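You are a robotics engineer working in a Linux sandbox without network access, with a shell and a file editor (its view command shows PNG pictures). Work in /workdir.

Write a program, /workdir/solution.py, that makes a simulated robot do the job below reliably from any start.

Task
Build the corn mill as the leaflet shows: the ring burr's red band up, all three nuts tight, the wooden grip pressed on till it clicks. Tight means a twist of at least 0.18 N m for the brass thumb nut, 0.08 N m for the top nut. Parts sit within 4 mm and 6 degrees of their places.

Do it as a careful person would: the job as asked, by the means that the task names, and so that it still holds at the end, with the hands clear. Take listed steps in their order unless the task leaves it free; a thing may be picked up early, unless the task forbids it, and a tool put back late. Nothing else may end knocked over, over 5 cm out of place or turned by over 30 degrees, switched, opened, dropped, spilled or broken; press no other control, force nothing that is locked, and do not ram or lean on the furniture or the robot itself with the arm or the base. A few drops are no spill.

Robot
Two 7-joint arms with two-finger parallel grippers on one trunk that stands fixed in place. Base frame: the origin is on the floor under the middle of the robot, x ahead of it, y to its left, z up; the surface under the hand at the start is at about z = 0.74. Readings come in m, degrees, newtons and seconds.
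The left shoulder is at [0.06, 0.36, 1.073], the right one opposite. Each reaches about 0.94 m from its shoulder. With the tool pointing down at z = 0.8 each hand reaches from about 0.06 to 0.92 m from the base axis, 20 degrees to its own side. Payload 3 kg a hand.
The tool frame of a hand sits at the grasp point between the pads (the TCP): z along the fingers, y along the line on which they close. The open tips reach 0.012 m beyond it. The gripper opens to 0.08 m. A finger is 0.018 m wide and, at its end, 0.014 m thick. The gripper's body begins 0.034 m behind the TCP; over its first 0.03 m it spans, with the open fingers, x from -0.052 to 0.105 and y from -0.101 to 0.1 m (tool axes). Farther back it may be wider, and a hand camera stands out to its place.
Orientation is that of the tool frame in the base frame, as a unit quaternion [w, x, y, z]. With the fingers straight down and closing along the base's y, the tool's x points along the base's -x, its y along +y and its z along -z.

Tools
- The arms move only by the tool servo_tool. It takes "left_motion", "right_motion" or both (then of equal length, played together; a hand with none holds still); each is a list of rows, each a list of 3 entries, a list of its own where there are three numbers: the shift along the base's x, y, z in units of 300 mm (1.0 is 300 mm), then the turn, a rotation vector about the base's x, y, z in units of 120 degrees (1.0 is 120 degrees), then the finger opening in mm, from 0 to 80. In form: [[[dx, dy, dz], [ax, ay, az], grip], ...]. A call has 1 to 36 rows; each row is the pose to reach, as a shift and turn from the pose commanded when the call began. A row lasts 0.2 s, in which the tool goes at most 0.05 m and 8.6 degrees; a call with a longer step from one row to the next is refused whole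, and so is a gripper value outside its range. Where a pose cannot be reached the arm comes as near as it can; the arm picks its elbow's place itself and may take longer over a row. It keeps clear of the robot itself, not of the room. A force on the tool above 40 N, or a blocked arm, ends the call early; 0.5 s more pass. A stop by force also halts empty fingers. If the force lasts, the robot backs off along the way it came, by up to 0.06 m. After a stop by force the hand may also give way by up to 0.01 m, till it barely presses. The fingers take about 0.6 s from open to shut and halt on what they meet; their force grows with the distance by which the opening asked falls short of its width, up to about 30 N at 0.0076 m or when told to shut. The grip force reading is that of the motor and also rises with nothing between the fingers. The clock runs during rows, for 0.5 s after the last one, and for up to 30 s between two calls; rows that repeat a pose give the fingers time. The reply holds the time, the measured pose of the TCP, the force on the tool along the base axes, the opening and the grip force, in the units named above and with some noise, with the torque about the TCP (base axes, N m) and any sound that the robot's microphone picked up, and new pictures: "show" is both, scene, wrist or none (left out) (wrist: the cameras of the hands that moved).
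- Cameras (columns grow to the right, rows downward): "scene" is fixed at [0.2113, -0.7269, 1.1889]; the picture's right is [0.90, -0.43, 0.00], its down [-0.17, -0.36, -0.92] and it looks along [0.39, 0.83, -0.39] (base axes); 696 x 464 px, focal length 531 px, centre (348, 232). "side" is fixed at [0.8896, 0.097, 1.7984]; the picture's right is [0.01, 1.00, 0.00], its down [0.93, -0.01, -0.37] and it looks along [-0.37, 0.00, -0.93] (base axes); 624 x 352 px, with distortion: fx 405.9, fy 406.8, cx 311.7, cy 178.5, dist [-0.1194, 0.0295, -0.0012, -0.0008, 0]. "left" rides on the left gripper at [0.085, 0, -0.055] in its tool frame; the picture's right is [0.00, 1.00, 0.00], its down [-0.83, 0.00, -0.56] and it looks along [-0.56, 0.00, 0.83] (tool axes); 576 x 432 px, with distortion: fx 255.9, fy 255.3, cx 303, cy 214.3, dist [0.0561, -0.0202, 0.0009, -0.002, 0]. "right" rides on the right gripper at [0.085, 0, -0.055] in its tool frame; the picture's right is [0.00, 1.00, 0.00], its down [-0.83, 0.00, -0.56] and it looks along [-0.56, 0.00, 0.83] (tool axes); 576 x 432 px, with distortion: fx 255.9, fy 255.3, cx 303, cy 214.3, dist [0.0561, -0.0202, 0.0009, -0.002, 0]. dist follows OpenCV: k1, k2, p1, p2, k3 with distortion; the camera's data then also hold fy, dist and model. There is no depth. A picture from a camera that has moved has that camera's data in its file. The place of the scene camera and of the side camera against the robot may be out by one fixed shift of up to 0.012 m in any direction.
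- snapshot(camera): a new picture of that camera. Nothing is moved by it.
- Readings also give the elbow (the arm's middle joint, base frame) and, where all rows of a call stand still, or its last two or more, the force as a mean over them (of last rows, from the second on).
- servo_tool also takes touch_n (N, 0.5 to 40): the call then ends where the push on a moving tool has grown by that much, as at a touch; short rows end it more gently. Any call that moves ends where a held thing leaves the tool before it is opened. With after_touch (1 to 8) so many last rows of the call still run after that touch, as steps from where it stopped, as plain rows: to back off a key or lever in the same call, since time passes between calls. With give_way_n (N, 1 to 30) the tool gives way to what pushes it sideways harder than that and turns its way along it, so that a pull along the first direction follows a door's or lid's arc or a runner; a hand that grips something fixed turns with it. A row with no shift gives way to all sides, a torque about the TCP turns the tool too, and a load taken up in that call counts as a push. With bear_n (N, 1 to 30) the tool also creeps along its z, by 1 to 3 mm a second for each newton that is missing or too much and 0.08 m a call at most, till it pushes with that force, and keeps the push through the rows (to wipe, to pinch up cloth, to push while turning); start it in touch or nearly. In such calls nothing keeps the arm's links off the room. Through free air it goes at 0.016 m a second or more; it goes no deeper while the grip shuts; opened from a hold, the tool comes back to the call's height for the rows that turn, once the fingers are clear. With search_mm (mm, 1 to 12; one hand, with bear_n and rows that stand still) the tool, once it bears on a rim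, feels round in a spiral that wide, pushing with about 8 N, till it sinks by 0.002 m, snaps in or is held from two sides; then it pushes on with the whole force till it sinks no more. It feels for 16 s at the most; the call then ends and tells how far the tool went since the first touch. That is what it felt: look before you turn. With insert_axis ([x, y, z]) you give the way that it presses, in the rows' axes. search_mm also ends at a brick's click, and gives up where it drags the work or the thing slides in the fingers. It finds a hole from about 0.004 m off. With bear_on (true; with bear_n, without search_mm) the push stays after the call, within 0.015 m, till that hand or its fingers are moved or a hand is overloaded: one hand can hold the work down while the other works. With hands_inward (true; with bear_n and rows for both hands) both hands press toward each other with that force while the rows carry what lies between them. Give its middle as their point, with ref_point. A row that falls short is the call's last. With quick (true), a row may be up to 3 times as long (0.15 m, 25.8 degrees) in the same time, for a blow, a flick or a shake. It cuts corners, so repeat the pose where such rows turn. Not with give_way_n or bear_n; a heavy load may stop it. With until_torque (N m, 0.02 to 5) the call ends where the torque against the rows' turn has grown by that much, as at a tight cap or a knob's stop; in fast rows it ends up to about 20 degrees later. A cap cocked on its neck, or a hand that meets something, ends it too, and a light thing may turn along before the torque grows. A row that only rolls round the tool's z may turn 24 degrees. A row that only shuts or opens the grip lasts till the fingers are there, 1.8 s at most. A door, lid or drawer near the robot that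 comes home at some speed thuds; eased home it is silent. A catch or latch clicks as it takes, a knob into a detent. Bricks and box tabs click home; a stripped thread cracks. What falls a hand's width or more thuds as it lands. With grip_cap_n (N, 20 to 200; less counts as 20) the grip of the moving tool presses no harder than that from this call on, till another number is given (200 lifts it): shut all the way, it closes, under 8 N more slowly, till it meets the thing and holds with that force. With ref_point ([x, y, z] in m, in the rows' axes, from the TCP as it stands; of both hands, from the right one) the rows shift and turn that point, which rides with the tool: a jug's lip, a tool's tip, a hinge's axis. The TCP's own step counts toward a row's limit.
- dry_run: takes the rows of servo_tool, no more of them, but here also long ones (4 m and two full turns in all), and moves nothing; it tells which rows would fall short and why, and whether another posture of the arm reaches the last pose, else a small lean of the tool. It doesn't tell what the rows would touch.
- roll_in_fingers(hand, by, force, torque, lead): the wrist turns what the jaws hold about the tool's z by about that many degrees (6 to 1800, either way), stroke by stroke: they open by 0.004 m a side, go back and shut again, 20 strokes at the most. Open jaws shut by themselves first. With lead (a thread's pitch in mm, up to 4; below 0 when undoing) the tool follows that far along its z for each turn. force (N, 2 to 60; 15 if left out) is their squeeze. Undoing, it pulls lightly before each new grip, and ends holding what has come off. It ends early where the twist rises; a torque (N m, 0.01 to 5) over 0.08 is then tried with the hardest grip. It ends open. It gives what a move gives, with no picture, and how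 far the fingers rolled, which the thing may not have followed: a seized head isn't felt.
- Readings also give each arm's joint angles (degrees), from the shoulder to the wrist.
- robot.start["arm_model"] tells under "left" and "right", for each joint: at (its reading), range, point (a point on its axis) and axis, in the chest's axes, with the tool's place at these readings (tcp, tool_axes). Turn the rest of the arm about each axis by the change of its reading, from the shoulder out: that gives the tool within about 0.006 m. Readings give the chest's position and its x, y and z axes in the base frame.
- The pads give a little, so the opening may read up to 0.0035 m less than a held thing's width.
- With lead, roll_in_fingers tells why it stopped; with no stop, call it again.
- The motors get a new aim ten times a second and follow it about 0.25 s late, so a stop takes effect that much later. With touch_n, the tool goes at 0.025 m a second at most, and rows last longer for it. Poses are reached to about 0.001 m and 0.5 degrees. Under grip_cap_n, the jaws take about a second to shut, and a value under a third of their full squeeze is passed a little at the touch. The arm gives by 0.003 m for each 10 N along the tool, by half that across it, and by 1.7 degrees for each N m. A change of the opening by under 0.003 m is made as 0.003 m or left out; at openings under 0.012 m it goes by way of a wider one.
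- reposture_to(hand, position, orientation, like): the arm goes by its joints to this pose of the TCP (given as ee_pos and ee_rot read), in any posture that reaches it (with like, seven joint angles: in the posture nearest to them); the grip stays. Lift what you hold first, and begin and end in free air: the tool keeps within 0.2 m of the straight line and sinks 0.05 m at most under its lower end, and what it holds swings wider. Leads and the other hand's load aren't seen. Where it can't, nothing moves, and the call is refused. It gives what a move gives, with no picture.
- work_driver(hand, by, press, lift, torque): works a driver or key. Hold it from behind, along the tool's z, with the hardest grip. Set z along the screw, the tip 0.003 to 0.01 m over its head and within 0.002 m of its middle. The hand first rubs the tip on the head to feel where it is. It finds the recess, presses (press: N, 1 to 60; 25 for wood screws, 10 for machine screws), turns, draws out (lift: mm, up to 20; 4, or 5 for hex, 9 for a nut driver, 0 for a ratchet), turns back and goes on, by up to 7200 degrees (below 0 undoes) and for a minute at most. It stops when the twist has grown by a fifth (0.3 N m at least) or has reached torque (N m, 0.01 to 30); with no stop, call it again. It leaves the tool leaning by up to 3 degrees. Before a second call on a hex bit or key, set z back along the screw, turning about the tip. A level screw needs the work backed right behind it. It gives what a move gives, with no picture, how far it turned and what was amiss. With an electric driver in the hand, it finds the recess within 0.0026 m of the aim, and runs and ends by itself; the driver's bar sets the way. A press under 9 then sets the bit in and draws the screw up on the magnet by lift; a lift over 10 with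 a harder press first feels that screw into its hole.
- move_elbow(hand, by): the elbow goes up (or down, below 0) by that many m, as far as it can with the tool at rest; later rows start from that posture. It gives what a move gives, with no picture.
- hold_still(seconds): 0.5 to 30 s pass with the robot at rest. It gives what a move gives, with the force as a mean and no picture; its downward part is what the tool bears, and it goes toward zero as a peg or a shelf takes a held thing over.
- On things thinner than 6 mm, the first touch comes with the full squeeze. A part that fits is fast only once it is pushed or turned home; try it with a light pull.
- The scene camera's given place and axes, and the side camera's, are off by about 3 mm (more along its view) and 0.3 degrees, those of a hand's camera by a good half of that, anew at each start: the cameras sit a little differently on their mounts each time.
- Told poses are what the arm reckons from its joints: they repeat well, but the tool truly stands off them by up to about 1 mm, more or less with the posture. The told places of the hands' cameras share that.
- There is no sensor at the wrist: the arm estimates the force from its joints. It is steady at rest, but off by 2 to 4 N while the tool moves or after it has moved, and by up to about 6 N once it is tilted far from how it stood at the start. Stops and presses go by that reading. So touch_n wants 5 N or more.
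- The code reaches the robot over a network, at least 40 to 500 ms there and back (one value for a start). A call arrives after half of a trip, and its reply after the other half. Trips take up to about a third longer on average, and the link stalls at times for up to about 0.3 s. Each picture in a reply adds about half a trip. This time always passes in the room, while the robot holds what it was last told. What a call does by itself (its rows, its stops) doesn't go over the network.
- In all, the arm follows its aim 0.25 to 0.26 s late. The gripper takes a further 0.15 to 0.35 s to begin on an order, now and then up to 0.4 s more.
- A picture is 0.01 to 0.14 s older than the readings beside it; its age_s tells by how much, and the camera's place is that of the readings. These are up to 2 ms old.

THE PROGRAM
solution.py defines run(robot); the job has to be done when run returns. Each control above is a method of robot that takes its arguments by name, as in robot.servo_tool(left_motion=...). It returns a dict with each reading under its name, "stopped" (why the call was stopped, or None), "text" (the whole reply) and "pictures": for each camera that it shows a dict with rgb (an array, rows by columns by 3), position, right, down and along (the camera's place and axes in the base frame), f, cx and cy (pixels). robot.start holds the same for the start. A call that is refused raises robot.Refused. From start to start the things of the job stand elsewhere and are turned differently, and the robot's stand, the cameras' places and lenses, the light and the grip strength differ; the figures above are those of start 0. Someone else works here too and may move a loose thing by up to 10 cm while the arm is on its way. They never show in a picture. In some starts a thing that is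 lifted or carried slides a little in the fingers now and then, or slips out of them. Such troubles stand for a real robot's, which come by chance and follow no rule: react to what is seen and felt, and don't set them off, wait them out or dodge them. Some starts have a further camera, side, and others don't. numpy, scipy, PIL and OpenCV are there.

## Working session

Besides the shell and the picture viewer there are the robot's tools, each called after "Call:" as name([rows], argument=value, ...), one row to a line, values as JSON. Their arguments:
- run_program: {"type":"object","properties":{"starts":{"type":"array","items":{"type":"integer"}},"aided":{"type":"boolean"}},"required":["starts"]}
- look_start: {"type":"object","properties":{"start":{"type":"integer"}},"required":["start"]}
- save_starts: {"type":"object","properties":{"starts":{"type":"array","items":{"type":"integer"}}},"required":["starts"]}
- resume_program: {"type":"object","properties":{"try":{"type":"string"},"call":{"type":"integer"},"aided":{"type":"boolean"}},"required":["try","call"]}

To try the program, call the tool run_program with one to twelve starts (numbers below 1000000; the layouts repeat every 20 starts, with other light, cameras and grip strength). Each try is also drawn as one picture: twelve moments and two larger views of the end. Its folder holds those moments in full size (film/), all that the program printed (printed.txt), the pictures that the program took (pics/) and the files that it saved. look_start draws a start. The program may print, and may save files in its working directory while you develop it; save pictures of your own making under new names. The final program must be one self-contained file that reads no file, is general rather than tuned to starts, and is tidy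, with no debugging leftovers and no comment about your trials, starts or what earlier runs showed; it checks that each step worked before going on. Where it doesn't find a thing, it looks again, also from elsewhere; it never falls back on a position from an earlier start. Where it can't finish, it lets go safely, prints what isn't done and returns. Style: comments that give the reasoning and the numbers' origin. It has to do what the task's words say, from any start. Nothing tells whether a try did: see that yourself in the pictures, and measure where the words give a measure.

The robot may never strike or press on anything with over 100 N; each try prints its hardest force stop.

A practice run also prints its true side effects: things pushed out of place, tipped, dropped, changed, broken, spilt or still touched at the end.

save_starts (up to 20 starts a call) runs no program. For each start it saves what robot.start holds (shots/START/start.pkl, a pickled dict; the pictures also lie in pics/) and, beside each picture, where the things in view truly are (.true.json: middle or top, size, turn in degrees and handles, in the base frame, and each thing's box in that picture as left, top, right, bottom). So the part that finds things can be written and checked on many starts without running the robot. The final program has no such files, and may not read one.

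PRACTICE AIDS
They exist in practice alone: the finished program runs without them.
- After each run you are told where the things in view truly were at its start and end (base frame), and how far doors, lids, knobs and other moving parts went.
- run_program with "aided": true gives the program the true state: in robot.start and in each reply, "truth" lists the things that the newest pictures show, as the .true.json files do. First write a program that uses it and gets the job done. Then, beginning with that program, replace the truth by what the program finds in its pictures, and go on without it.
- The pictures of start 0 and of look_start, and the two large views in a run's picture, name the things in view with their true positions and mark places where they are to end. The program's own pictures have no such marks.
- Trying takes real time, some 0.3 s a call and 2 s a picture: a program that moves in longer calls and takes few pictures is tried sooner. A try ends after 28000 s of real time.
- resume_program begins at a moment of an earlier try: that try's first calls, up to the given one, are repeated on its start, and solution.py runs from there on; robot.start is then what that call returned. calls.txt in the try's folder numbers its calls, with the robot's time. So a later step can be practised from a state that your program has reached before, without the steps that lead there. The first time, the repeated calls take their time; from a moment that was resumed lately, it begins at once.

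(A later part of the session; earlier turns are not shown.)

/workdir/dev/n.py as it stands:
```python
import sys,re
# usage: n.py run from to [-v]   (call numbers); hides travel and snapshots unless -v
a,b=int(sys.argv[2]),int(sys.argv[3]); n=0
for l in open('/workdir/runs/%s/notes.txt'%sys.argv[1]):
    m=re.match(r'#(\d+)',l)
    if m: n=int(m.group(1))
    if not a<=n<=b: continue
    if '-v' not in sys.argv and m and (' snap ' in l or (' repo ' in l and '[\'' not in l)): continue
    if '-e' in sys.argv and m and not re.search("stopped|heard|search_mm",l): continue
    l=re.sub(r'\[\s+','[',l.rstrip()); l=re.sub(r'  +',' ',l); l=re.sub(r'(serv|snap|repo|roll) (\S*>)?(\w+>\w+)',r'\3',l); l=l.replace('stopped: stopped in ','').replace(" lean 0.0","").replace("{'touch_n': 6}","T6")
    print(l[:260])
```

```bash
cd /workdir/dev; python n.py 040_start382 470 760 | cut -c1-230 | grep -v "measure_mill" | head -230
```

```text
#470 t1077 stack>set_grip l p[-4.2 2.7 205.1] yaw -45 lean 21 F[1.4 -0.4 0.0] w32.8 ['stops so far: 1, the hardest at 40 N']
#471 t1079 stack>retreat l p[-4.3 3.2 249.8] yaw -45 lean 21 F[-0.0 -1.5 -0.4] w32.8 ['stops so far: 1, the hardest at 40 N']
 measure_pin spindle [-0.0 -0.0 50.0] yaw -0.0 lean 0.6 ERR[-0.3 0.2 -0.1] dyaw -12.9 trueyaw -139.0 sup 0.18/7 (0.0s)
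 measure_rise top nut [-1.0 0.1 186.4] yaw -0.0 lean 0.7 ERR[2.4 -2.5 6.4]!! truetilt 25 trueyaw 86.0 sup 0.32/101 0.20/101 (0.0s)
#474 t1082 travel>reposture l p[-32.9 29.7 348.0] yaw -43 lean 10 F[-0.1 -1.6 1.5] w32.8 q[34 -4 2 121 11 65 -103] ['stops so far: 1, the hardest at 40 N']
#475 t1084 view>set_grip l p[-33.3 29.4 348.0] yaw -43 lean 10 F[-0.3 -1.4 1.7] w80.0 ['stops so far: 1, the hardest at 40 N']
#476 t1087 view>advance l p[-32.8 28.2 287.1] yaw -43 lean 10 F[-0.5 -1.6 0.0] w80.0 T6 ['stops so far: 1, the hardest at 40 N']
 measure_pin spindle [-0.0 -0.0 50.0] yaw -0.0 lean 0.6 ERR[-0.0 -0.2 -0.1] dyaw -12.8 trueyaw -139.0 sup 0.05/4 (0.0s)
 measure_rise top nut [-0.8 0.1 184.9] yaw -0.0 lean 0.6 ERR[2.9 -2.9 4.8]!! truetilt 25 trueyaw 86.0 sup 0.57/72 (0.0s)
==== STEP 16 tighten the top nut at call 478 cpu 148
 PLAN top nut right hold 0 cost 0.3
#479 t1095 surround>set_grip r p[693.9 -106.7 410.0] yaw 47 lean 0 F[1.0 0.3 -0.1] w38.6 ['stops so far: 1, the hardest at 40 N']
#480 t1097 travel>reposture l p[-429.0 89.3 354.9] yaw 46 lean 5 F[0.6 -0.8 -0.7] w80.0 q[-9 -13 0 130 6 65 -56] ['stops so far: 1, the hardest at 40 N']
#481 t1099 travel>reposture l p[-705.5 -149.8 410.4] yaw 137 lean 0 F[-0.2 -0.1 0.4] w80.0 q[-52 -26 -2 133 -1 73 -9] ['stops so far: 1, the hardest at 40 N']
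#482 t1102 travel>reposture r p[391.9 111.7 342.6] yaw 166 lean 1 F[0.6 -1.2 0.8] w38.6 q[-4 -14 -1 132 -1 62 -79] ['stops so far: 1, the hardest at 40 N']
#483 t1104 travel>reposture r p[-2.1 -0.8 264.9] yaw -75 lean 1 F[2.4 1.4 -0.9] w38.6 q[38 -2 6 131 0 51 -149] ['stops so far: 1, the hardest at 40 N']
#486 t1108 surround>advance r p[-0.8 -0.3 234.1] yaw -75 lean 0 F[1.5 1.5 0.0] w38.6 T6 ['stops so far: 1, the hardest at 40 N']
#489 t1111 surround>advance r p[-2.0 -1.0 208.3] yaw -75 lean 1 F[2.1 0.7 0.0] w38.6 T6 ['stops so far: 1, the hardest at 40 N']
#490 t1112 reach>surround r p[-1.2 -0.4 205.8] yaw -75 lean 0 F[0.6 0.4 1.3] w38.6 ['stops so far: 1, the hardest at 40 N']
 measure_rise top nut [-2.5 -0.8 186.5] yaw -75.0 lean 0.6 ERR[0.7 -3.9 6.4]!! truetilt 25 trueyaw 86.0 sup 0.32/137 0.32/137 (0.1s)
#493 t1114 tighten_top_nut>centre_on r p[-2.9 -0.7 205.3] yaw -75 lean 0 F[2.0 0.3 -1.0] w38.6 ['stops so far: 1, the hardest at 40 N']
 measure_crank crank [-1.2 -0.6 170.1] yaw 5.5 lean 3.8 ERR[-1.3 -0.7 6.0]!! dyaw 0.8 truetilt 4 trueyaw -87.0 sup 0.73/227 (0.6s)
#496 t1118 stroke>set_grip r p[-2.9 -0.5 206.3] yaw -75 lean 0 F[1.7 -0.7 0.7] w25.5 ['stops so far: 1, the hardest at 40 N']
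#497 t1118 stroke>nudge r p[-3.4 -0.5 206.2] yaw -75 lean 0 F[2.6 -2.4 7.7] w25.5 ['stops so far: 1, the hardest at 40 N']
#498 t1121 stroke>roll r p[-2.4 -0.5 204.9] yaw 45 lean 0 F[4.9 -0.2 6.8] w24.9 ['stops so far: 1, the hardest at 40 N']
#499 t1122 stroke>nudge r p[-2.3 -0.8 205.0] yaw 45 lean 0 F[4.0 0.5 1.3] w24.9 ['stops so far: 1, the hardest at 40 N']
#500 t1123 stroke>set_grip r p[-2.3 -0.8 205.0] yaw 45 lean 0 F[1.6 0.2 -0.3] w36.0 ['stops so far: 1, the hardest at 40 N']
#501 t1126 stroke>roll r p[-3.0 -0.9 204.5] yaw -75 lean 0 F[2.3 -0.1 0.6] w36.0 ['stops so far: 1, the hardest at 40 N']
#502 t1127 stroke>set_grip r p[-2.9 -0.9 204.6] yaw -75 lean 0 F[2.6 0.1 0.8] w24.9 ['stops so far: 1, the hardest at 40 N']
#503 t1128 stroke>nudge r p[-2.9 -0.6 204.5] yaw -75 lean 0 F[4.0 -0.9 7.0] w24.9 ['stops so far: 1, the hardest at 40 N']
#504 t1131 stroke>roll r p[-3.1 -0.5 203.5] yaw 45 lean 1 F[2.4 -1.3 7.2] w24.9 ['stops so far: 1, the hardest at 40 N']
#505 t1133 stroke>nudge r p[-2.9 -0.6 204.0] yaw 45 lean 1 F[1.3 -0.4 0.8] w24.9 ['stops so far: 1, the hardest at 40 N']
#506 t1135 stroke>set_grip r p[-2.6 -0.3 204.1] yaw 45 lean 1 F[2.4 0.9 0.4] w35.7 ['stops so far: 1, the hardest at 40 N']
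#507 t1137 stroke>roll r p[-2.6 -0.7 204.3] yaw -75 lean 1 F[1.0 -0.9 -0.2] w35.7 ['stops so far: 1, the hardest at 40 N']
#508 t1139 stroke>set_grip r p[-2.7 -0.3 204.6] yaw -75 lean 1 F[3.2 -0.2 -0.7] w24.9 ['stops so far: 1, the hardest at 40 N']
#509 t1140 stroke>nudge r p[-2.8 -0.0 204.5] yaw -75 lean 1 F[4.5 -1.8 7.8] w24.9 ['stops so far: 1, the hardest at 40 N']
#510 t1142 stroke>roll r p[-2.8 -0.1 203.2] yaw 45 lean 1 F[2.9 -1.0 5.7] w24.9 ['stops so far: 1, the hardest at 40 N']
#511 t1143 stroke>nudge r p[-2.7 -0.2 203.3] yaw 45 lean 1 F[1.2 0.2 -0.8] w24.9 ['stops so far: 1, the hardest at 40 N']
#512 t1144 stroke>set_grip r p[-2.7 -0.2 203.3] yaw 45 lean 1 F[0.6 0.2 -1.2] w35.7 ['stops so far: 1, the hardest at 40 N']
#513 t1147 stroke>roll r p[-2.9 -0.1 203.6] yaw -75 lean 1 F[0.7 -0.7 -0.3] w35.7 ['stops so far: 1, the hardest at 40 N']
 measure_rise top nut [-2.4 -0.3 185.5] yaw -0.0 lean 0.7 ERR[-0.5 -0.4 0.5] trueyaw 86.0 sup 0.62/140 (0.0s)
#516 t1150 tighten_top_nut>centre_on r p[-2.6 -0.4 204.5] yaw -75 lean 0 F[1.7 0.1 -1.6] w35.7 ['stops so far: 1, the hardest at 40 N']
 measure_crank crank [-2.4 -0.7 170.2] yaw 5.7 lean 3.8 ERR[-0.7 -0.2 6.2]!! dyaw 0.1 truetilt 4 trueyaw -86.0 sup 0.72/232 (1.0s)
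#519 t1153 stroke>set_grip r p[-2.5 -0.4 204.6] yaw -75 lean 0 F[2.0 0.2 -1.6] w24.9 ['stops so far: 1, the hardest at 40 N']
#520 t1154 stroke>nudge r p[-2.6 -0.3 204.5] yaw -75 lean 0 F[3.4 -1.5 5.0] w24.9 ['stops so far: 1, the hardest at 40 N']
#521 t1156 stroke>roll r p[-2.4 0.1 203.4] yaw 45 lean 0 F[2.4 -1.4 6.3] w24.9 ['stops so far: 1, the hardest at 40 N']
#522 t1158 stroke>nudge r p[-2.3 0.0 203.4] yaw 45 lean 0 F[1.5 0.0 0.5] w24.9 ['stops so far: 1, the hardest at 40 N']
#523 t1159 stroke>set_grip r p[-2.2 0.0 203.4] yaw 45 lean 0 F[1.1 0.3 0.2] w35.7 ['stops so far: 1, the hardest at 40 N']
#524 t1161 stroke>roll r p[-2.4 -0.5 203.8] yaw -75 lean 0 F[3.0 -1.0 -0.7] w35.7 ['stops so far: 1, the hardest at 40 N']
#525 t1163 stroke>set_grip r p[-2.7 -0.2 203.7] yaw -76 lean 0 F[2.6 -0.5 -1.3] w24.9 ['stops so far: 1, the hardest at 40 N']
#526 t1164 stroke>nudge r p[-2.8 0.0 203.6] yaw -76 lean 0 F[4.1 -2.1 5.3] w24.9 ['stops so far: 1, the hardest at 40 N']
#527 t1166 stroke>roll r p[-2.5 0.2 202.3] yaw 45 lean 0 F[3.8 -1.8 7.0] w24.9 ['stops so far: 1, the hardest at 40 N']
#528 t1168 stroke>nudge r p[-2.5 -0.2 203.0] yaw 45 lean 0 F[4.3 1.4 0.4] w24.9 ['stops so far: 1, the hardest at 40 N']
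#529 t1170 stroke>set_grip r p[-2.4 -0.3 203.0] yaw 45 lean 0 F[2.8 0.4 1.3] w35.7 ['stops so far: 1, the hardest at 40 N']
#530 t1172 stroke>roll r p[-2.5 -0.4 202.8] yaw -75 lean 0 F[1.9 0.2 -1.5] w35.7 ['stops so far: 1, the hardest at 40 N']
#531 t1174 stroke>set_grip r p[-2.5 -0.3 202.8] yaw -75 lean 0 F[1.8 -0.1 -0.7] w24.9 ['stops so far: 1, the hardest at 40 N']
#532 t1175 stroke>nudge r p[-2.5 0.0 202.7] yaw -75 lean 0 F[3.5 -1.2 5.9] w24.9 ['stops so far: 1, the hardest at 40 N']
#533 t1177 stroke>roll r p[-2.4 0.2 201.4] yaw 45 lean 0 F[3.1 -0.4 5.9] w24.9 ['stops so far: 1, the hardest at 40 N']
#534 t1179 stroke>nudge r p[-2.2 0.2 201.7] yaw 45 lean 0 F[2.4 1.1 -0.3] w24.9 ['stops so far: 1, the hardest at 40 N']
#535 t1181 stroke>set_grip r p[-2.3 0.1 202.8] yaw 45 lean 0 F[2.7 0.8 -0.9] w35.7 ['stops so far: 1, the hardest at 40 N']
#536 t1184 stroke>roll r p[-2.4 0.3 202.1] yaw -75 lean 0 F[1.6 1.1 -0.5] w35.7 ['stops so far: 1, the hardest at 40 N']
 measure_rise top nut [-2.4 -0.3 183.6] yaw -0.0 lean 0.7 ERR[-0.3 -0.4 0.6] trueyaw 88.0 sup 0.65/138 (0.0s)
#539 t1186 tighten_top_nut>centre_on r p[-1.9 -0.5 202.6] yaw -75 lean 0 F[2.3 0.9 -0.3] w35.7 ['stops so far: 1, the hardest at 40 N']
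 measure_crank crank [-2.1 -0.6 170.2] yaw 5.9 lean 3.7 ERR[-1.3 -0.7 6.2]!! dyaw 1.1 truetilt 4 trueyaw -87.0 sup 0.72/233 (0.7s)
#542 t1190 stroke>set_grip r p[-1.8 -0.4 202.8] yaw -75 lean 0 F[2.3 0.1 0.0] w24.9 ['stops so far: 1, the hardest at 40 N']
#543 t1191 stroke>nudge r p[-2.2 -0.0 202.7] yaw -75 lean 0 F[2.5 -0.4 6.2] w24.9 ['stops so far: 1, the hardest at 40 N']
#544 t1193 stroke>roll r p[-2.3 -0.0 201.1] yaw 45 lean 1 F[3.5 0.2 5.3] w24.9 ['stops so far: 1, the hardest at 40 N']
#545 t1195 stroke>nudge r p[-2.5 -1.0 202.1] yaw 45 lean 1 F[2.5 0.1 -0.1] w24.9 ['stops so far: 1, the hardest at 40 N']
#546 t1197 stroke>set_grip r p[-2.5 -1.1 202.0] yaw 45 lean 1 F[2.9 0.1 0.9] w35.7 ['stops so far: 1, the hardest at 40 N']
#547 t1200 stroke>roll r p[-2.3 -0.8 202.1] yaw -75 lean 1 F[1.4 -0.2 -1.1] w35.7 ['stops so far: 1, the hardest at 40 N']
#548 t1201 stroke>set_grip r p[-2.3 -0.7 202.2] yaw -75 lean 1 F[0.8 -0.7 -0.7] w24.9 ['stops so far: 1, the hardest at 40 N']
#549 t1202 stroke>nudge r p[-2.5 -0.0 202.2] yaw -75 lean 1 F[1.8 -1.2 5.4] w24.9 ['stops so far: 1, the hardest at 40 N']
#550 t1204 stroke>roll r p[-2.5 -0.1 200.5] yaw 45 lean 1 F[1.9 -0.4 7.4] w24.9 ['stops so far: 1, the hardest at 40 N']
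#551 t1206 stroke>nudge r p[-2.1 -0.6 200.9] yaw 45 lean 1 F[1.3 0.9 -0.1] w24.9 ['stops so far: 1, the hardest at 40 N']
#552 t1208 stroke>set_grip r p[-2.1 -0.6 200.9] yaw 45 lean 1 F[0.2 -0.1 -0.2] w35.7 ['stops so far: 1, the hardest at 40 N']
#553 t1211 stroke>roll r p[-2.3 -0.4 201.9] yaw -74 lean 1 F[2.0 1.2 0.7] w35.7 ['stops so far: 1, the hardest at 40 N']
#554 t1212 stroke>set_grip r p[-2.1 -0.3 200.9] yaw -75 lean 1 F[1.2 0.5 -0.3] w24.9 ['stops so far: 1, the hardest at 40 N']
#555 t1213 stroke>nudge r p[-2.5 0.1 200.8] yaw -75 lean 1 F[2.1 -0.0 6.4] w24.9 ['stops so far: 1, the hardest at 40 N']
#556 t1216 stroke>roll r p[-2.4 -0.1 199.7] yaw 45 lean 1 F[2.0 0.6 2.6] w24.9 ['stops so far: 1, the hardest at 40 N']
#557 t1218 stroke>nudge r p[-2.5 -0.6 200.4] yaw 45 lean 1 F[1.5 1.3 -1.2] w24.9 ['stops so far: 1, the hardest at 40 N']
#558 t1220 stroke>set_grip r p[-2.4 -0.6 200.5] yaw 45 lean 1 F[2.3 0.1 -1.0] w35.7 ['stops so far: 1, the hardest at 40 N']
#559 t1222 stroke>roll r p[-1.7 -0.7 200.4] yaw -75 lean 1 F[2.3 -1.5 -0.1] w35.7 ['stops so far: 1, the hardest at 40 N']
 measure_rise top nut [-2.5 -0.6 181.6] yaw -0.0 lean 0.7 ERR[0.1 -0.8 0.8] trueyaw 90.0 sup 0.64/139 (0.0s)
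#562 t1225 tighten_top_nut>centre_on r p[-2.6 -0.8 200.5] yaw -75 lean 0 F[1.6 1.4 -0.7] w35.7 ['stops so far: 1, the hardest at 40 N']
 measure_crank crank [-2.8 -0.8 170.3] yaw 5.0 lean 3.7 ERR[-1.5 -0.6 6.4]!! dyaw 1.3 truetilt 4 trueyaw -88.0 sup 0.69/218 (0.7s)
#565 t1228 stroke>set_grip r p[-2.5 -0.6 200.6] yaw -75 lean 0 F[1.6 1.4 -0.8] w24.9 ['stops so far: 1, the hardest at 40 N']
#566 t1229 stroke>nudge r p[-3.1 0.0 200.3] yaw -75 lean 0 F[2.4 0.8 5.9] w24.9 ['stops so far: 1, the hardest at 40 N']
#567 t1232 stroke>roll r p[-3.0 -0.2 199.4] yaw 45 lean 1 F[1.5 0.6 3.9] w24.9 ['stops so far: 1, the hardest at 40 N']
#568 t1233 stroke>nudge r p[-2.7 -0.3 199.9] yaw 45 lean 1 F[0.9 1.2 -1.4] w24.9 ['stops so far: 1, the hardest at 40 N']
#569 t1234 stroke>set_grip r p[-2.7 -0.1 199.8] yaw 45 lean 1 F[1.1 0.6 0.1] w35.7 ['stops so far: 1, the hardest at 40 N']
#570 t1237 stroke>roll r p[-3.1 -0.5 200.7] yaw -75 lean 1 F[1.1 0.6 -0.6] w35.7 ['stops so far: 1, the hardest at 40 N']
 measure_rise top nut [-1.7 -0.6 180.9] yaw -0.0 lean 0.7 ERR[0.5 0.1 0.9] trueyaw -151.0 sup 0.59/136 (0.0s)
#573 t1239 tighten_top_nut>centre_on r p[-1.3 -0.9 198.9] yaw -75 lean 0 F[1.4 1.1 0.0] w35.7 ['stops so far: 1, the hardest at 40 N']
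 measure_crank crank [-2.2 -0.4 170.2] yaw -6.5 lean 2.7 ERR[-1.8 -0.7 4.3]!! dyaw 0.8 truetilt 3 trueyaw -99.0 sup 0.78/175 (0.8s)
#576 t1242 stroke>set_grip r p[-1.2 -0.7 199.2] yaw -75 lean 0 F[1.7 1.3 0.4] w24.9 ['stops so far: 1, the hardest at 40 N']
#577 t1243 stroke>nudge r p[-1.6 -0.4 199.1] yaw -75 lean 0 F[2.6 0.5 7.0] w24.9 ['stops so far: 1, the hardest at 40 N']
#578 t1246 stroke>roll r p[-2.0 -0.7 198.6] yaw 45 lean 0 F[-0.3 1.0 6.8] w24.9 ['stops so far: 1, the hardest at 40 N']
#579 t1247 stroke>nudge r p[-1.6 -0.4 198.7] yaw 45 lean 0 F[-0.0 1.0 0.0] w24.9 ['stops so far: 1, the hardest at 40 N']
#580 t1248 stroke>set_grip r p[-1.1 -1.1 199.0] yaw 45 lean 0 F[1.0 0.5 0.1] w35.7 ['stops so far: 1, the hardest at 40 N']
#581 t1251 stroke>roll r p[-1.4 -1.0 198.8] yaw -75 lean 0 F[0.4 -0.4 -0.7] w35.7 ['stops so far: 1, the hardest at 40 N']
 measure_rise top nut [-2.3 -0.3 180.9] yaw -0.0 lean 0.8 ERR[-0.4 -0.5 0.9] trueyaw -31.0 sup 0.62/140 (0.0s)
#584 t1254 tighten_top_nut>centre_on r p[-1.2 -0.3 199.8] yaw -75 lean 0 F[0.9 -0.6 -0.5] w35.7 ['stops so far: 1, the hardest at 40 N']
 measure_crank crank [-1.9 -0.3 170.2] yaw 132.2 lean 3.4 ERR[1.2 -1.0 5.1]!! dyaw 0.5 truetilt 3 trueyaw 40.0 sup 0.76/340 (0.8s)
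#587 t1257 hard_stroke>roll r p[-1.9 0.6 199.8] yaw -155 lean 0 F[2.2 1.0 0.5] w35.7 ['stops so far: 1, the hardest at 40 N']
#588 t1258 tighten_top_nut>hard_stroke r p[-1.8 0.2 199.8] yaw -155 lean 3 F[2.5 -0.1 -1.2] w35.7 ['stops so far: 1, the hardest at 40 N']
#589 t1259 hard_stroke>set_grip r p[-1.8 0.1 199.8] yaw -155 lean 3 F[2.3 0.1 -1.2] w25.2 ['stops so far: 1, the hardest at 40 N']
#590 t1260 press>nudge r p[-2.0 0.5 199.6] yaw -155 lean 3 F[5.8 -3.0 12.1] w25.2 ['stops so far: 1, the hardest at 40 N']
#591 t1261 press>nudge r p[-2.4 -0.0 196.5] yaw -155 lean 3 F[4.0 -2.0 17.8] w25.5 ['stops so far: 1, the hardest at 40 N']
#592 t1262 press>nudge r p[-2.4 -0.2 194.4] yaw -155 lean 3 F[2.0 -1.3 18.3] w25.5 ['stops so far: 1, the hardest at 40 N']
#593 t1263 press>nudge r p[-2.1 -0.2 193.9] yaw -155 lean 3 F[2.0 -1.3 22.4] w25.2 ['stops so far: 1, the hardest at 40 N']
#594 t1264 press>nudge r p[-2.1 -2.9 193.7] yaw -155 lean 3 F[2.9 1.5 21.9] w25.2 ['stops so far: 1, the hardest at 40 N']
#595 t1265 press>nudge r p[-2.1 -3.3 193.7] yaw -155 lean 4 F[3.3 10.7 21.8] w25.5 ['stops so far: 1, the hardest at 40 N']
#596 t1266 press>nudge r p[-2.1 -3.4 193.7] yaw -155 lean 4 F[2.5 12.8 23.2] w25.5 ['stops so far: 1, the hardest at 40 N']
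#597 t1267 press>nudge r p[-2.5 -3.2 193.7] yaw -155 lean 4 F[2.5 12.7 23.1] w25.5 ['stops so far: 1, the hardest at 40 N']
#598 t1268 press>nudge r p[-2.4 -3.3 193.7] yaw -155 lean 4 F[1.2 15.3 22.6] w25.5 ['stops so far: 1, the hardest at 40 N']
#599 t1270 hard_stroke>roll r p[-1.0 -2.7 191.0] yaw 155 lean 4 F[3.1 20.3 20.1] w24.9 ['stops so far: 1, the hardest at 40 N']
#600 t1271 press>nudge r p[-1.3 -2.4 191.0] yaw 155 lean 3 F[1.5 8.0 17.7] w24.9 ['stops so far: 1, the hardest at 40 N']
#601 t1272 press>nudge r p[-1.8 -2.4 191.0] yaw 155 lean 3 F[3.4 3.6 14.1] w24.9 ['stops so far: 1, the hardest at 40 N']
#602 t1273 press>nudge r p[-1.9 -2.4 191.0] yaw 155 lean 3 F[2.2 2.6 14.1] w24.9 ['stops so far: 1, the hardest at 40 N']
#603 t1274 press>nudge r p[-2.2 -2.2 191.0] yaw 155 lean 3 F[3.2 -0.0 14.8] w24.9 ['stops so far: 1, the hardest at 40 N']
#604 t1275 press>nudge r p[-1.3 -2.4 191.2] yaw 155 lean 3 F[0.4 3.0 -0.2] w24.9 ['stops so far: 1, the hardest at 40 N']
#605 t1276 press>nudge r p[-1.3 -2.3 191.2] yaw 155 lean 3 F[0.8 1.7 0.7] w24.9 ['stops so far: 1, the hardest at 40 N']
#606 t1277 press>nudge r p[-1.5 -2.1 191.2] yaw 155 lean 3 F[0.8 -0.2 -0.6] w24.9 ['stops so far: 1, the hardest at 40 N']
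#607 t1279 hard_stroke>set_grip r p[-1.5 -2.1 191.2] yaw 155 lean 3 F[1.1 -1.2 -0.7] w36.0 ['stops so far: 1, the hardest at 40 N']
#608 t1280 hard_stroke>roll r p[-1.4 -2.6 191.0] yaw -75 lean 3 F[3.1 0.9 -0.3] w36.0 ['stops so far: 1, the hardest at 40 N']
 measure_rise top nut [-1.4 -0.9 181.3] yaw -0.0 lean 0.7 ERR[-0.1 -0.1 1.3] trueyaw -69.0 sup 0.65/155 (0.0s)
#611 t1284 tighten_top_nut>centre_on r p[-1.6 -1.0 200.3] yaw -75 lean 0 F[1.5 1.6 -1.5] w36.0 ['stops so far: 1, the hardest at 40 N']
 measure_crank crank [-1.4 -1.1 170.4] yaw 102.4 lean 2.9 ERR[-0.3 -1.5 4.4]!! dyaw -0.4 truetilt 3 trueyaw 11.0 sup 0.75/237 (0.8s)
#614 t1287 hard_stroke>roll r p[-1.1 -0.9 200.0] yaw -155 lean 0 F[-0.2 -0.8 -1.5] w36.0 ['stops so far: 1, the hardest at 40 N']
#615 t1288 tighten_top_nut>hard_stroke r p[-1.5 -0.5 200.0] yaw -155 lean 2 F[1.0 0.7 -2.0] w36.0 ['stops so far: 1, the hardest at 40 N']
#616 t1289 hard_stroke>set_grip r p[-1.5 -0.6 200.1] yaw -155 lean 2 F[0.6 1.0 -1.6] w25.2 ['stops so far: 1, the hardest at 40 N']
#617 t1290 press>nudge r p[-2.4 -0.1 199.8] yaw -155 lean 2 F[4.1 -2.5 13.6] w25.2 ['stops so far: 1, the hardest at 40 N']
#618 t1291 press>nudge r p[-2.4 -0.2 199.6] yaw -155 lean 3 F[2.6 -0.3 19.3] w25.2 ['stops so far: 1, the hardest at 40 N']
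#619 t1292 press>nudge r p[-2.5 -0.2 199.5] yaw -155 lean 3 F[4.2 -1.7 23.8] w25.2 ['stops so far: 1, the hardest at 40 N']
#620 t1293 press>nudge r p[-2.2 -0.3 199.4] yaw -155 lean 3 F[0.4 -0.8 23.0] w25.2 ['stops so far: 1, the hardest at 40 N']
#621 t1294 press>nudge r p[-2.7 -2.9 199.5] yaw -155 lean 4 F[0.4 2.7 21.9] w25.2 ['stops so far: 1, the hardest at 40 N']
#622 t1295 press>nudge r p[-2.6 -3.3 199.5] yaw -155 lean 4 F[0.4 11.8 20.4] w25.2 ['stops so far: 1, the hardest at 40 N']
#623 t1296 press>nudge r p[-2.4 -3.6 199.4] yaw -155 lean 4 F[-0.2 14.3 22.0] w25.2 ['stops so far: 1, the hardest at 40 N']
#624 t1297 press>nudge r p[-2.5 -3.7 199.4] yaw -155 lean 4 F[1.3 15.2 22.0] w25.2 ['stops so far: 1, the hardest at 40 N']
#625 t1299 hard_stroke>roll r p[-1.5 -3.3 195.1] yaw 155 lean 4 F[2.6 18.1 20.1] w24.9 ['stops so far: 1, the hardest at 40 N']
#626 t1300 press>nudge r p[-1.5 -3.1 195.1] yaw 155 lean 4 F[1.5 10.0 15.2] w24.9 ['stops so far: 1, the hardest at 40 N']
#627 t1301 press>nudge r p[-1.5 -2.8 195.1] yaw 155 lean 4 F[1.8 3.9 14.1] w24.9 ['stops so far: 1, the hardest at 40 N']
#628 t1302 press>nudge r p[-1.4 -2.6 195.1] yaw 155 lean 3 F[0.5 0.7 12.3] w24.9 ['stops so far: 1, the hardest at 40 N']
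#629 t1303 press>nudge r p[-1.3 -2.7 195.3] yaw 155 lean 3 F[-2.3 3.5 1.2] w24.9 ['stops so far: 1, the hardest at 40 N']
#630 t1304 press>nudge r p[-1.3 -2.6 195.4] yaw 155 lean 3 F[-0.2 2.6 0.5] w24.9 ['stops so far: 1, the hardest at 40 N']
#631 t1305 press>nudge r p[-1.2 -2.7 195.7] yaw 155 lean 3 F[-0.5 3.0 0.5] w24.9 ['stops so far: 1, the hardest at 40 N']
#632 t1307 press>nudge r p[-1.4 -2.2 198.7] yaw 155 lean 3 F[1.6 -1.5 -0.4] w24.9 ['stops so far: 1, the hardest at 40 N']
#633 t1308 press>nudge r p[-1.3 -2.6 198.9] yaw 155 lean 3 F[0.8 1.0 -0.6] w24.9 ['stops so far: 1, the hardest at 40 N']
#634 t1310 hard_stroke>set_grip r p[-1.1 -3.5 198.6] yaw 155 lean 3 F[1.4 0.0 -0.6] w35.7 ['stops so far: 1, the hardest at 40 N']
#635 t1312 hard_stroke>roll r p[-0.9 -3.3 198.2] yaw -75 lean 3 F[2.2 -0.3 -0.8] w35.7 ['stops so far: 1, the hardest at 40 N']
 measure_rise top nut [-0.9 -1.2 181.7] yaw -0.0 lean 0.5 ERR[-0.7 0.7 1.8] trueyaw -98.0 sup 0.60/147 (0.0s)
#638 t1315 tighten_top_nut>centre_on r p[-1.3 -1.4 200.0] yaw -75 lean 0 F[3.0 -1.3 -0.4] w35.7 ['stops so far: 1, the hardest at 40 N']
 measure_crank crank [-0.8 -1.5 170.5] yaw 72.3 lean 3.1 ERR[-1.0 -0.1 4.6]!! dyaw -0.4 truetilt 3 trueyaw -19.0 sup 0.77/334 (0.9s)
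#641 t1318 hard_stroke>roll r p[-1.2 -0.9 200.0] yaw -156 lean 0 F[2.4 -0.4 0.1] w35.7 ['stops so far: 1, the hardest at 40 N']
#642 t1319 tighten_top_nut>hard_stroke r p[-1.0 -0.9 199.9] yaw -155 lean 3 F[1.2 0.0 -1.4] w35.7 ['stops so far: 1, the hardest at 40 N']
#643 t1320 hard_stroke>set_grip r p[-1.0 -1.0 199.9] yaw -155 lean 3 F[1.3 0.0 -1.3] w25.2 ['stops so far: 1, the hardest at 40 N']
#644 t1322 press>nudge r p[-1.9 -0.8 199.8] yaw -155 lean 3 F[3.2 -3.0 14.0] w25.2 ['stops so far: 1, the hardest at 40 N']
#645 t1322 press>nudge r p[-2.2 -0.8 199.7] yaw -155 lean 3 F[3.2 -3.3 20.2] w25.2 ['stops so far: 1, the hardest at 40 N']
#646 t1323 press>nudge r p[-2.2 -0.8 199.5] yaw -155 lean 3 F[3.4 -2.1 23.9] w25.2 ['stops so far: 1, the hardest at 40 N']
#647 t1324 press>nudge r p[-2.2 -1.1 199.5] yaw -155 lean 3 F[1.0 -0.2 23.5] w25.2 ['stops so far: 1, the hardest at 40 N']
#648 t1325 press>nudge r p[-2.1 -3.3 199.4] yaw -155 lean 4 F[0.2 2.6 22.9] w25.2 ['stops so far: 1, the hardest at 40 N']
#649 t1326 press>nudge r p[-2.0 -3.7 199.4] yaw -155 lean 4 F[-0.1 10.9 21.3] w25.2 ['stops so far: 1, the hardest at 40 N']
#650 t1327 press>nudge r p[-1.8 -4.3 199.3] yaw -155 lean 4 F[1.6 13.6 22.9] w25.2 ['stops so far: 1, the hardest at 40 N']
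#651 t1328 press>nudge r p[-1.9 -4.4 199.3] yaw -155 lean 4 F[1.4 14.2 22.9] w25.2 ['stops so far: 1, the hardest at 40 N']
#652 t1331 hard_stroke>roll r p[-1.4 -3.7 195.0] yaw 155 lean 4 F[0.7 19.5 18.8] w24.9 ['stops so far: 1, the hardest at 40 N']
#653 t1332 press>nudge r p[-1.5 -3.2 194.9] yaw 155 lean 4 F[1.9 7.5 14.9] w24.9 ['stops so far: 1, the hardest at 40 N']
#654 t1333 press>nudge r p[-1.5 -2.7 195.2] yaw 155 lean 4 F[1.5 3.3 15.7] w24.9 ['stops so far: 1, the hardest at 40 N']
#655 t1334 press>nudge r p[-1.6 -2.6 195.3] yaw 155 lean 4 F[2.2 1.2 14.1] w24.9 ['stops so far: 1, the hardest at 40 N']
#656 t1335 press>nudge r p[-1.2 -2.6 195.4] yaw 155 lean 4 F[-2.8 3.4 1.2] w24.9 ['stops so far: 1, the hardest at 40 N']
#657 t1336 press>nudge r p[-1.4 -2.6 195.4] yaw 155 lean 4 F[-0.1 2.3 0.6] w24.9 ['stops so far: 1, the hardest at 40 N']
#658 t1337 press>nudge r p[-1.4 -2.8 196.2] yaw 155 lean 4 F[-0.4 2.1 -0.5] w24.9 ['stops so far: 1, the hardest at 40 N']
#659 t1338 press>nudge r p[-1.5 -2.5 196.3] yaw 155 lean 3 F[1.1 0.1 -0.5] w24.9 ['stops so far: 1, the hardest at 40 N']
#660 t1340 hard_stroke>set_grip r p[-1.7 -2.5 196.6] yaw 155 lean 3 F[2.4 1.0 -0.4] w35.7 ['stops so far: 1, the hardest at 40 N']
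#661 t1342 hard_stroke>roll r p[-1.9 -2.2 197.3] yaw -75 lean 3 F[2.0 0.2 -0.2] w35.7 ['stops so far: 1, the hardest at 40 N']
 measure_rise top nut [-0.5 -1.6 181.4] yaw -0.0 lean 0.7 ERR[-0.3 0.2 1.4] trueyaw -128.0 sup 0.54/146 0.56/144 (0.1s)
#664 t1345 tighten_top_nut>centre_on r p[-1.1 -2.0 199.7] yaw -75 lean 0 F[0.8 0.5 -0.1] w35.7 ['stops so far: 1, the hardest at 40 N']
 measure_crank crank [0.3 -2.3 170.2] yaw 43.5 lean 3.0 ERR[-0.8 -0.6 4.3]!! dyaw -0.1 truetilt 3 trueyaw -48.0 sup 0.72/299 (0.8s)
#667 t1348 tighten_top_nut>retreat r p[-0.3 -2.2 245.1] yaw -75 lean 0 F[3.1 0.2 -0.3] w35.7 ['stops so far: 1, the hardest at 40 N']
==== STEP 17 point the crank along the bridge at call 667 cpu 169
 PLAN top nut right hold 0 cost 1.0
#668 t1356 surround>set_grip r p[-0.4 -2.3 245.0] yaw -75 lean 0 F[3.1 0.1 -0.2] w38.9 ['stops so far: 1, the hardest at 40 N']
#669 t1358 travel>reposture r p[-1.4 -0.1 258.8] yaw -60 lean 0 F[1.2 -0.2 -0.5] w38.9 q[18 -1 26 131 0 50 -165] ['stops so far: 1, the hardest at 40 N']
#672 t1362 surround>advance r p[-1.9 -0.8 226.8] yaw -60 lean 1 F[1.2 -0.7 0.2] w38.9 T6 ['stops so far: 1, the hardest at 40 N']
#675 t1365 surround>advance r p[-1.1 -0.3 203.4] yaw -60 lean 1 F[0.6 0.1 1.1] w38.9 T6 ['stops so far: 1, the hardest at 40 N']
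#676 t1366 reach>surround r p[-1.8 -0.3 198.1] yaw -60 lean 1 F[1.3 -0.3 1.1] w38.9 ['stops so far: 1, the hardest at 40 N']
 measure_rise top nut [-0.7 -0.8 181.8] yaw -60.0 lean 0.7 ERR[-0.6 0.6 1.8] trueyaw -128.0 sup 0.55/141 (0.0s)
#679 t1369 point_crank>centre_on r p[-1.0 -1.0 200.8] yaw -60 lean 0 F[1.2 0.3 -0.3] w38.9 ['stops so far: 1, the hardest at 40 N']
 measure_crank crank [0.3 -2.0 170.1] yaw 43.6 lean 3.1 ERR[-0.8 -0.7 4.1]!! dyaw -0.1 truetilt 3 trueyaw -48.0 sup 0.65/261 (0.9s)
#682 t1373 stroke>set_grip r p[-1.0 -1.0 200.8] yaw -60 lean 0 F[1.4 0.6 -0.3] w24.9 ['stops so far: 1, the hardest at 40 N']
#683 t1374 stroke>roll r p[-0.9 -0.7 200.8] yaw -89 lean 0 F[2.6 1.4 -1.2] w24.9 ['stops so far: 1, the hardest at 40 N']
#684 t1375 stroke>set_grip r p[-1.0 -0.7 200.9] yaw -89 lean 0 F[1.2 0.4 -1.0] w36.0 ['stops so far: 1, the hardest at 40 N']
#685 t1376 stroke>roll r p[-1.2 -0.8 201.0] yaw -60 lean 0 F[1.3 -1.2 -0.4] w36.0 ['stops so far: 1, the hardest at 40 N']
 measure_rise top nut [-0.5 -1.2 181.5] yaw -0.0 lean 0.6 ERR[-0.4 0.4 1.4] trueyaw -157.0 sup 0.61/138 (0.0s)
#688 t1378 point_crank>centre_on r p[-0.3 -1.7 200.8] yaw -60 lean 0 F[2.3 -0.3 -0.8] w36.0 ['stops so far: 1, the hardest at 40 N']
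 measure_crank crank [0.3 -1.9 170.2] yaw 19.6 lean 2.9 ERR[-1.0 -0.4 4.0]!! dyaw -0.1 truetilt 3 trueyaw -72.0 sup 0.66/210 (0.8s)
#691 t1382 stroke>set_grip r p[-0.3 -1.7 201.0] yaw -60 lean 0 F[2.4 -0.1 -1.2] w24.9 ['stops so far: 1, the hardest at 40 N']
#692 t1383 stroke>roll r p[-0.4 -1.6 201.0] yaw -80 lean 0 F[2.1 0.1 -2.1] w24.9 ['stops so far: 1, the hardest at 40 N']
#693 t1384 stroke>set_grip r p[-0.4 -1.6 200.9] yaw -80 lean 0 F[1.5 -0.4 -2.0] w36.0 ['stops so far: 1, the hardest at 40 N']
#694 t1385 stroke>roll r p[-0.3 -1.6 201.0] yaw -60 lean 0 F[1.1 0.4 0.0] w36.0 ['stops so far: 1, the hardest at 40 N']
 measure_rise top nut [-0.8 -0.6 181.9] yaw -0.0 lean 0.7 ERR[-0.7 0.9 1.9] trueyaw -176.0 sup 0.57/140 (0.0s)
#697 t1388 point_crank>centre_on r p[-0.8 -0.4 200.9] yaw -60 lean 0 F[2.0 -1.0 -0.4] w36.0 ['stops so far: 1, the hardest at 40 N']
 measure_crank crank [-0.1 -1.1 170.4] yaw 0.3 lean 3.0 ERR[-1.4 0.8 4.3]!! dyaw -0.3 truetilt 3 trueyaw -91.0 sup 0.83/123 (0.7s)
#700 t1391 point_crank>retreat r p[-0.6 -0.7 245.5] yaw -60 lean 0 F[1.7 1.0 -1.0] w36.0 ['stops so far: 1, the hardest at 40 N']
==== STEP 18 put the grip on at call 700 cpu 183
 PLAN grip left hold 0 cost 0.4
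#701 t1396 surround>set_grip l p[-705.1 -148.1 410.2] yaw 137 lean 0 F[-0.7 -2.0 0.7] w40.9 ['stops so far: 1, the hardest at 40 N']
#702 t1399 travel>reposture r p[395.2 111.6 331.3] yaw 173 lean 3 F[0.4 -0.2 -1.8] w36.0 q[-18 -13 13 133 0 60 -87] ['stops so far: 1, the hardest at 40 N']
#703 t1401 travel>reposture r p[693.7 -107.9 410.1] yaw 46 lean 0 F[1.3 -0.4 -2.1] w36.0 q[-52 -26 -2 133 -1 72 -9] ['stops so far: 1, the hardest at 40 N']
#704 t1405 travel>reposture l p[-343.0 193.1 315.1] yaw 84 lean 2 F[-0.3 -1.4 0.2] w40.9 q[-5 5 9 115 -3 60 -2] ['stops so far: 1, the hardest at 40 N']
#705 t1408 travel>reposture l p[228.5 -36.8 140.4] yaw 32 lean 0 F[-1.5 -0.5 -1.1] w40.9 q[57 36 6 97 -4 48 4] ['stops so far: 1, the hardest at 40 N']
#706 t1409 travel>reposture l p[229.5 -36.0 90.3] yaw 32 lean 0 F[-0.3 -2.2 -0.2] w40.9 q[57 41 5 96 -5 44 4] ['stops so far: 1, the hardest at 40 N']
 confirm grip [229.4 -36.5 0.1] yaw 31.6 ERR[0.5 -0.4 0.0] sup 0.59/120 (0.3s)
#709 t1413 surround>advance l p[229.6 -36.9 58.3] yaw 32 lean 0 F[-0.7 -0.9 0.6] w40.9 T6 ['stops so far: 1, the hardest at 40 N']
 confirm grip [229.3 -36.7 0.1] yaw 31.6 ERR[0.3 -0.6 0.0] sup 0.56/135 (0.2s)
#712 t1416 surround>advance l p[229.0 -36.7 34.3] yaw 32 lean 0 F[-0.5 -0.3 0.3] w40.9 T6 ['stops so far: 1, the hardest at 40 N']
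#713 t1417 pinch>surround l p[228.9 -36.5 30.1] yaw 31 lean 0 F[-0.3 -0.1 0.8] w40.9 ['stops so far: 1, the hardest at 40 N']
#714 t1418 pinch>set_grip l p[228.9 -36.6 30.0] yaw 31 lean 0 F[-0.3 -0.1 0.8] w26.7 ['stops so far: 1, the hardest at 40 N']
#717 t1421 fetch>take l p[228.7 -36.2 89.7] yaw 31 lean 0 F[-1.2 -0.7 -0.1] w26.7 ['stops so far: 1, the hardest at 40 N']
#718 t1423 travel>reposture l p[160.2 -8.6 223.2] yaw 16 lean 1 F[0.2 -1.5 -0.4] w26.7 q[50 22 8 105 -4 54 -17] ['stops so far: 1, the hardest at 40 N']
#719 t1424 travel>reposture l p[80.8 -1.0 243.0] yaw 0 lean 3 F[0.8 -0.8 -0.8] w26.7 q[44 12 8 116 -5 54 -37] ['stops so far: 1, the hardest at 40 N']
 measure_load grip [79.5 -0.2 212.3] yaw 1.0 lean 3.8 ERR[0.5 -0.5 1.3] truetilt 3 sup 0.35/127 0.16/141 0.11/142 0.67/122 (0.2s)
 measure_crank crank [0.0 -1.3 170.4] yaw 0.4 lean 3.3 ERR[-1.5 0.3 4.5]!! dyaw -0.4 truetilt 3 trueyaw -91.0 sup 0.60/135 (0.4s)
#722 t1428 stack>thread l p[79.9 -0.8 221.4] yaw 0 lean 3 F[1.5 -2.0 1.4] w26.7 {'touch_n': 8} ['stops so far: 1, the hardest at 40 N']
#723 t1429 stack>thread l p[80.0 -0.8 221.5] yaw 0 lean 3 F[1.5 -2.0 1.5] w26.7 ['stops so far: 1, the hardest at 40 N']
#724 t1430 sink>advance l p[79.7 -0.9 207.5] yaw -0 lean 2 F[-1.3 -0.1 1.2] w26.7 T6 ['stops so far: 1, the hardest at 40 N']
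#725 t1432 stack>set_grip l p[79.6 -0.8 207.6] yaw -0 lean 2 F[0.1 -0.3 0.5] w34.8 ['stops so far: 1, the hardest at 40 N']
#726 t1433 stack>retreat l p[79.4 -1.3 252.2] yaw -0 lean 2 F[-1.0 -0.2 -0.8] w34.8 ['stops so far: 1, the hardest at 40 N']
 measure_pin spindle [-0.0 -0.0 50.0] yaw -0.0 lean 0.6 ERR[-0.3 0.1 -0.0] dyaw 12.2 trueyaw -164.0 sup 0.00/0 (0.0s)
 measure_rise grip [78.4 -1.0 176.9] yaw 0.4 lean 3.3 ERR[0.8 -0.2 -0.2] truetilt 3 sup 0.61/122 (0.0s)
==== STEP 19 press the grip home at call 728 cpu 190
```

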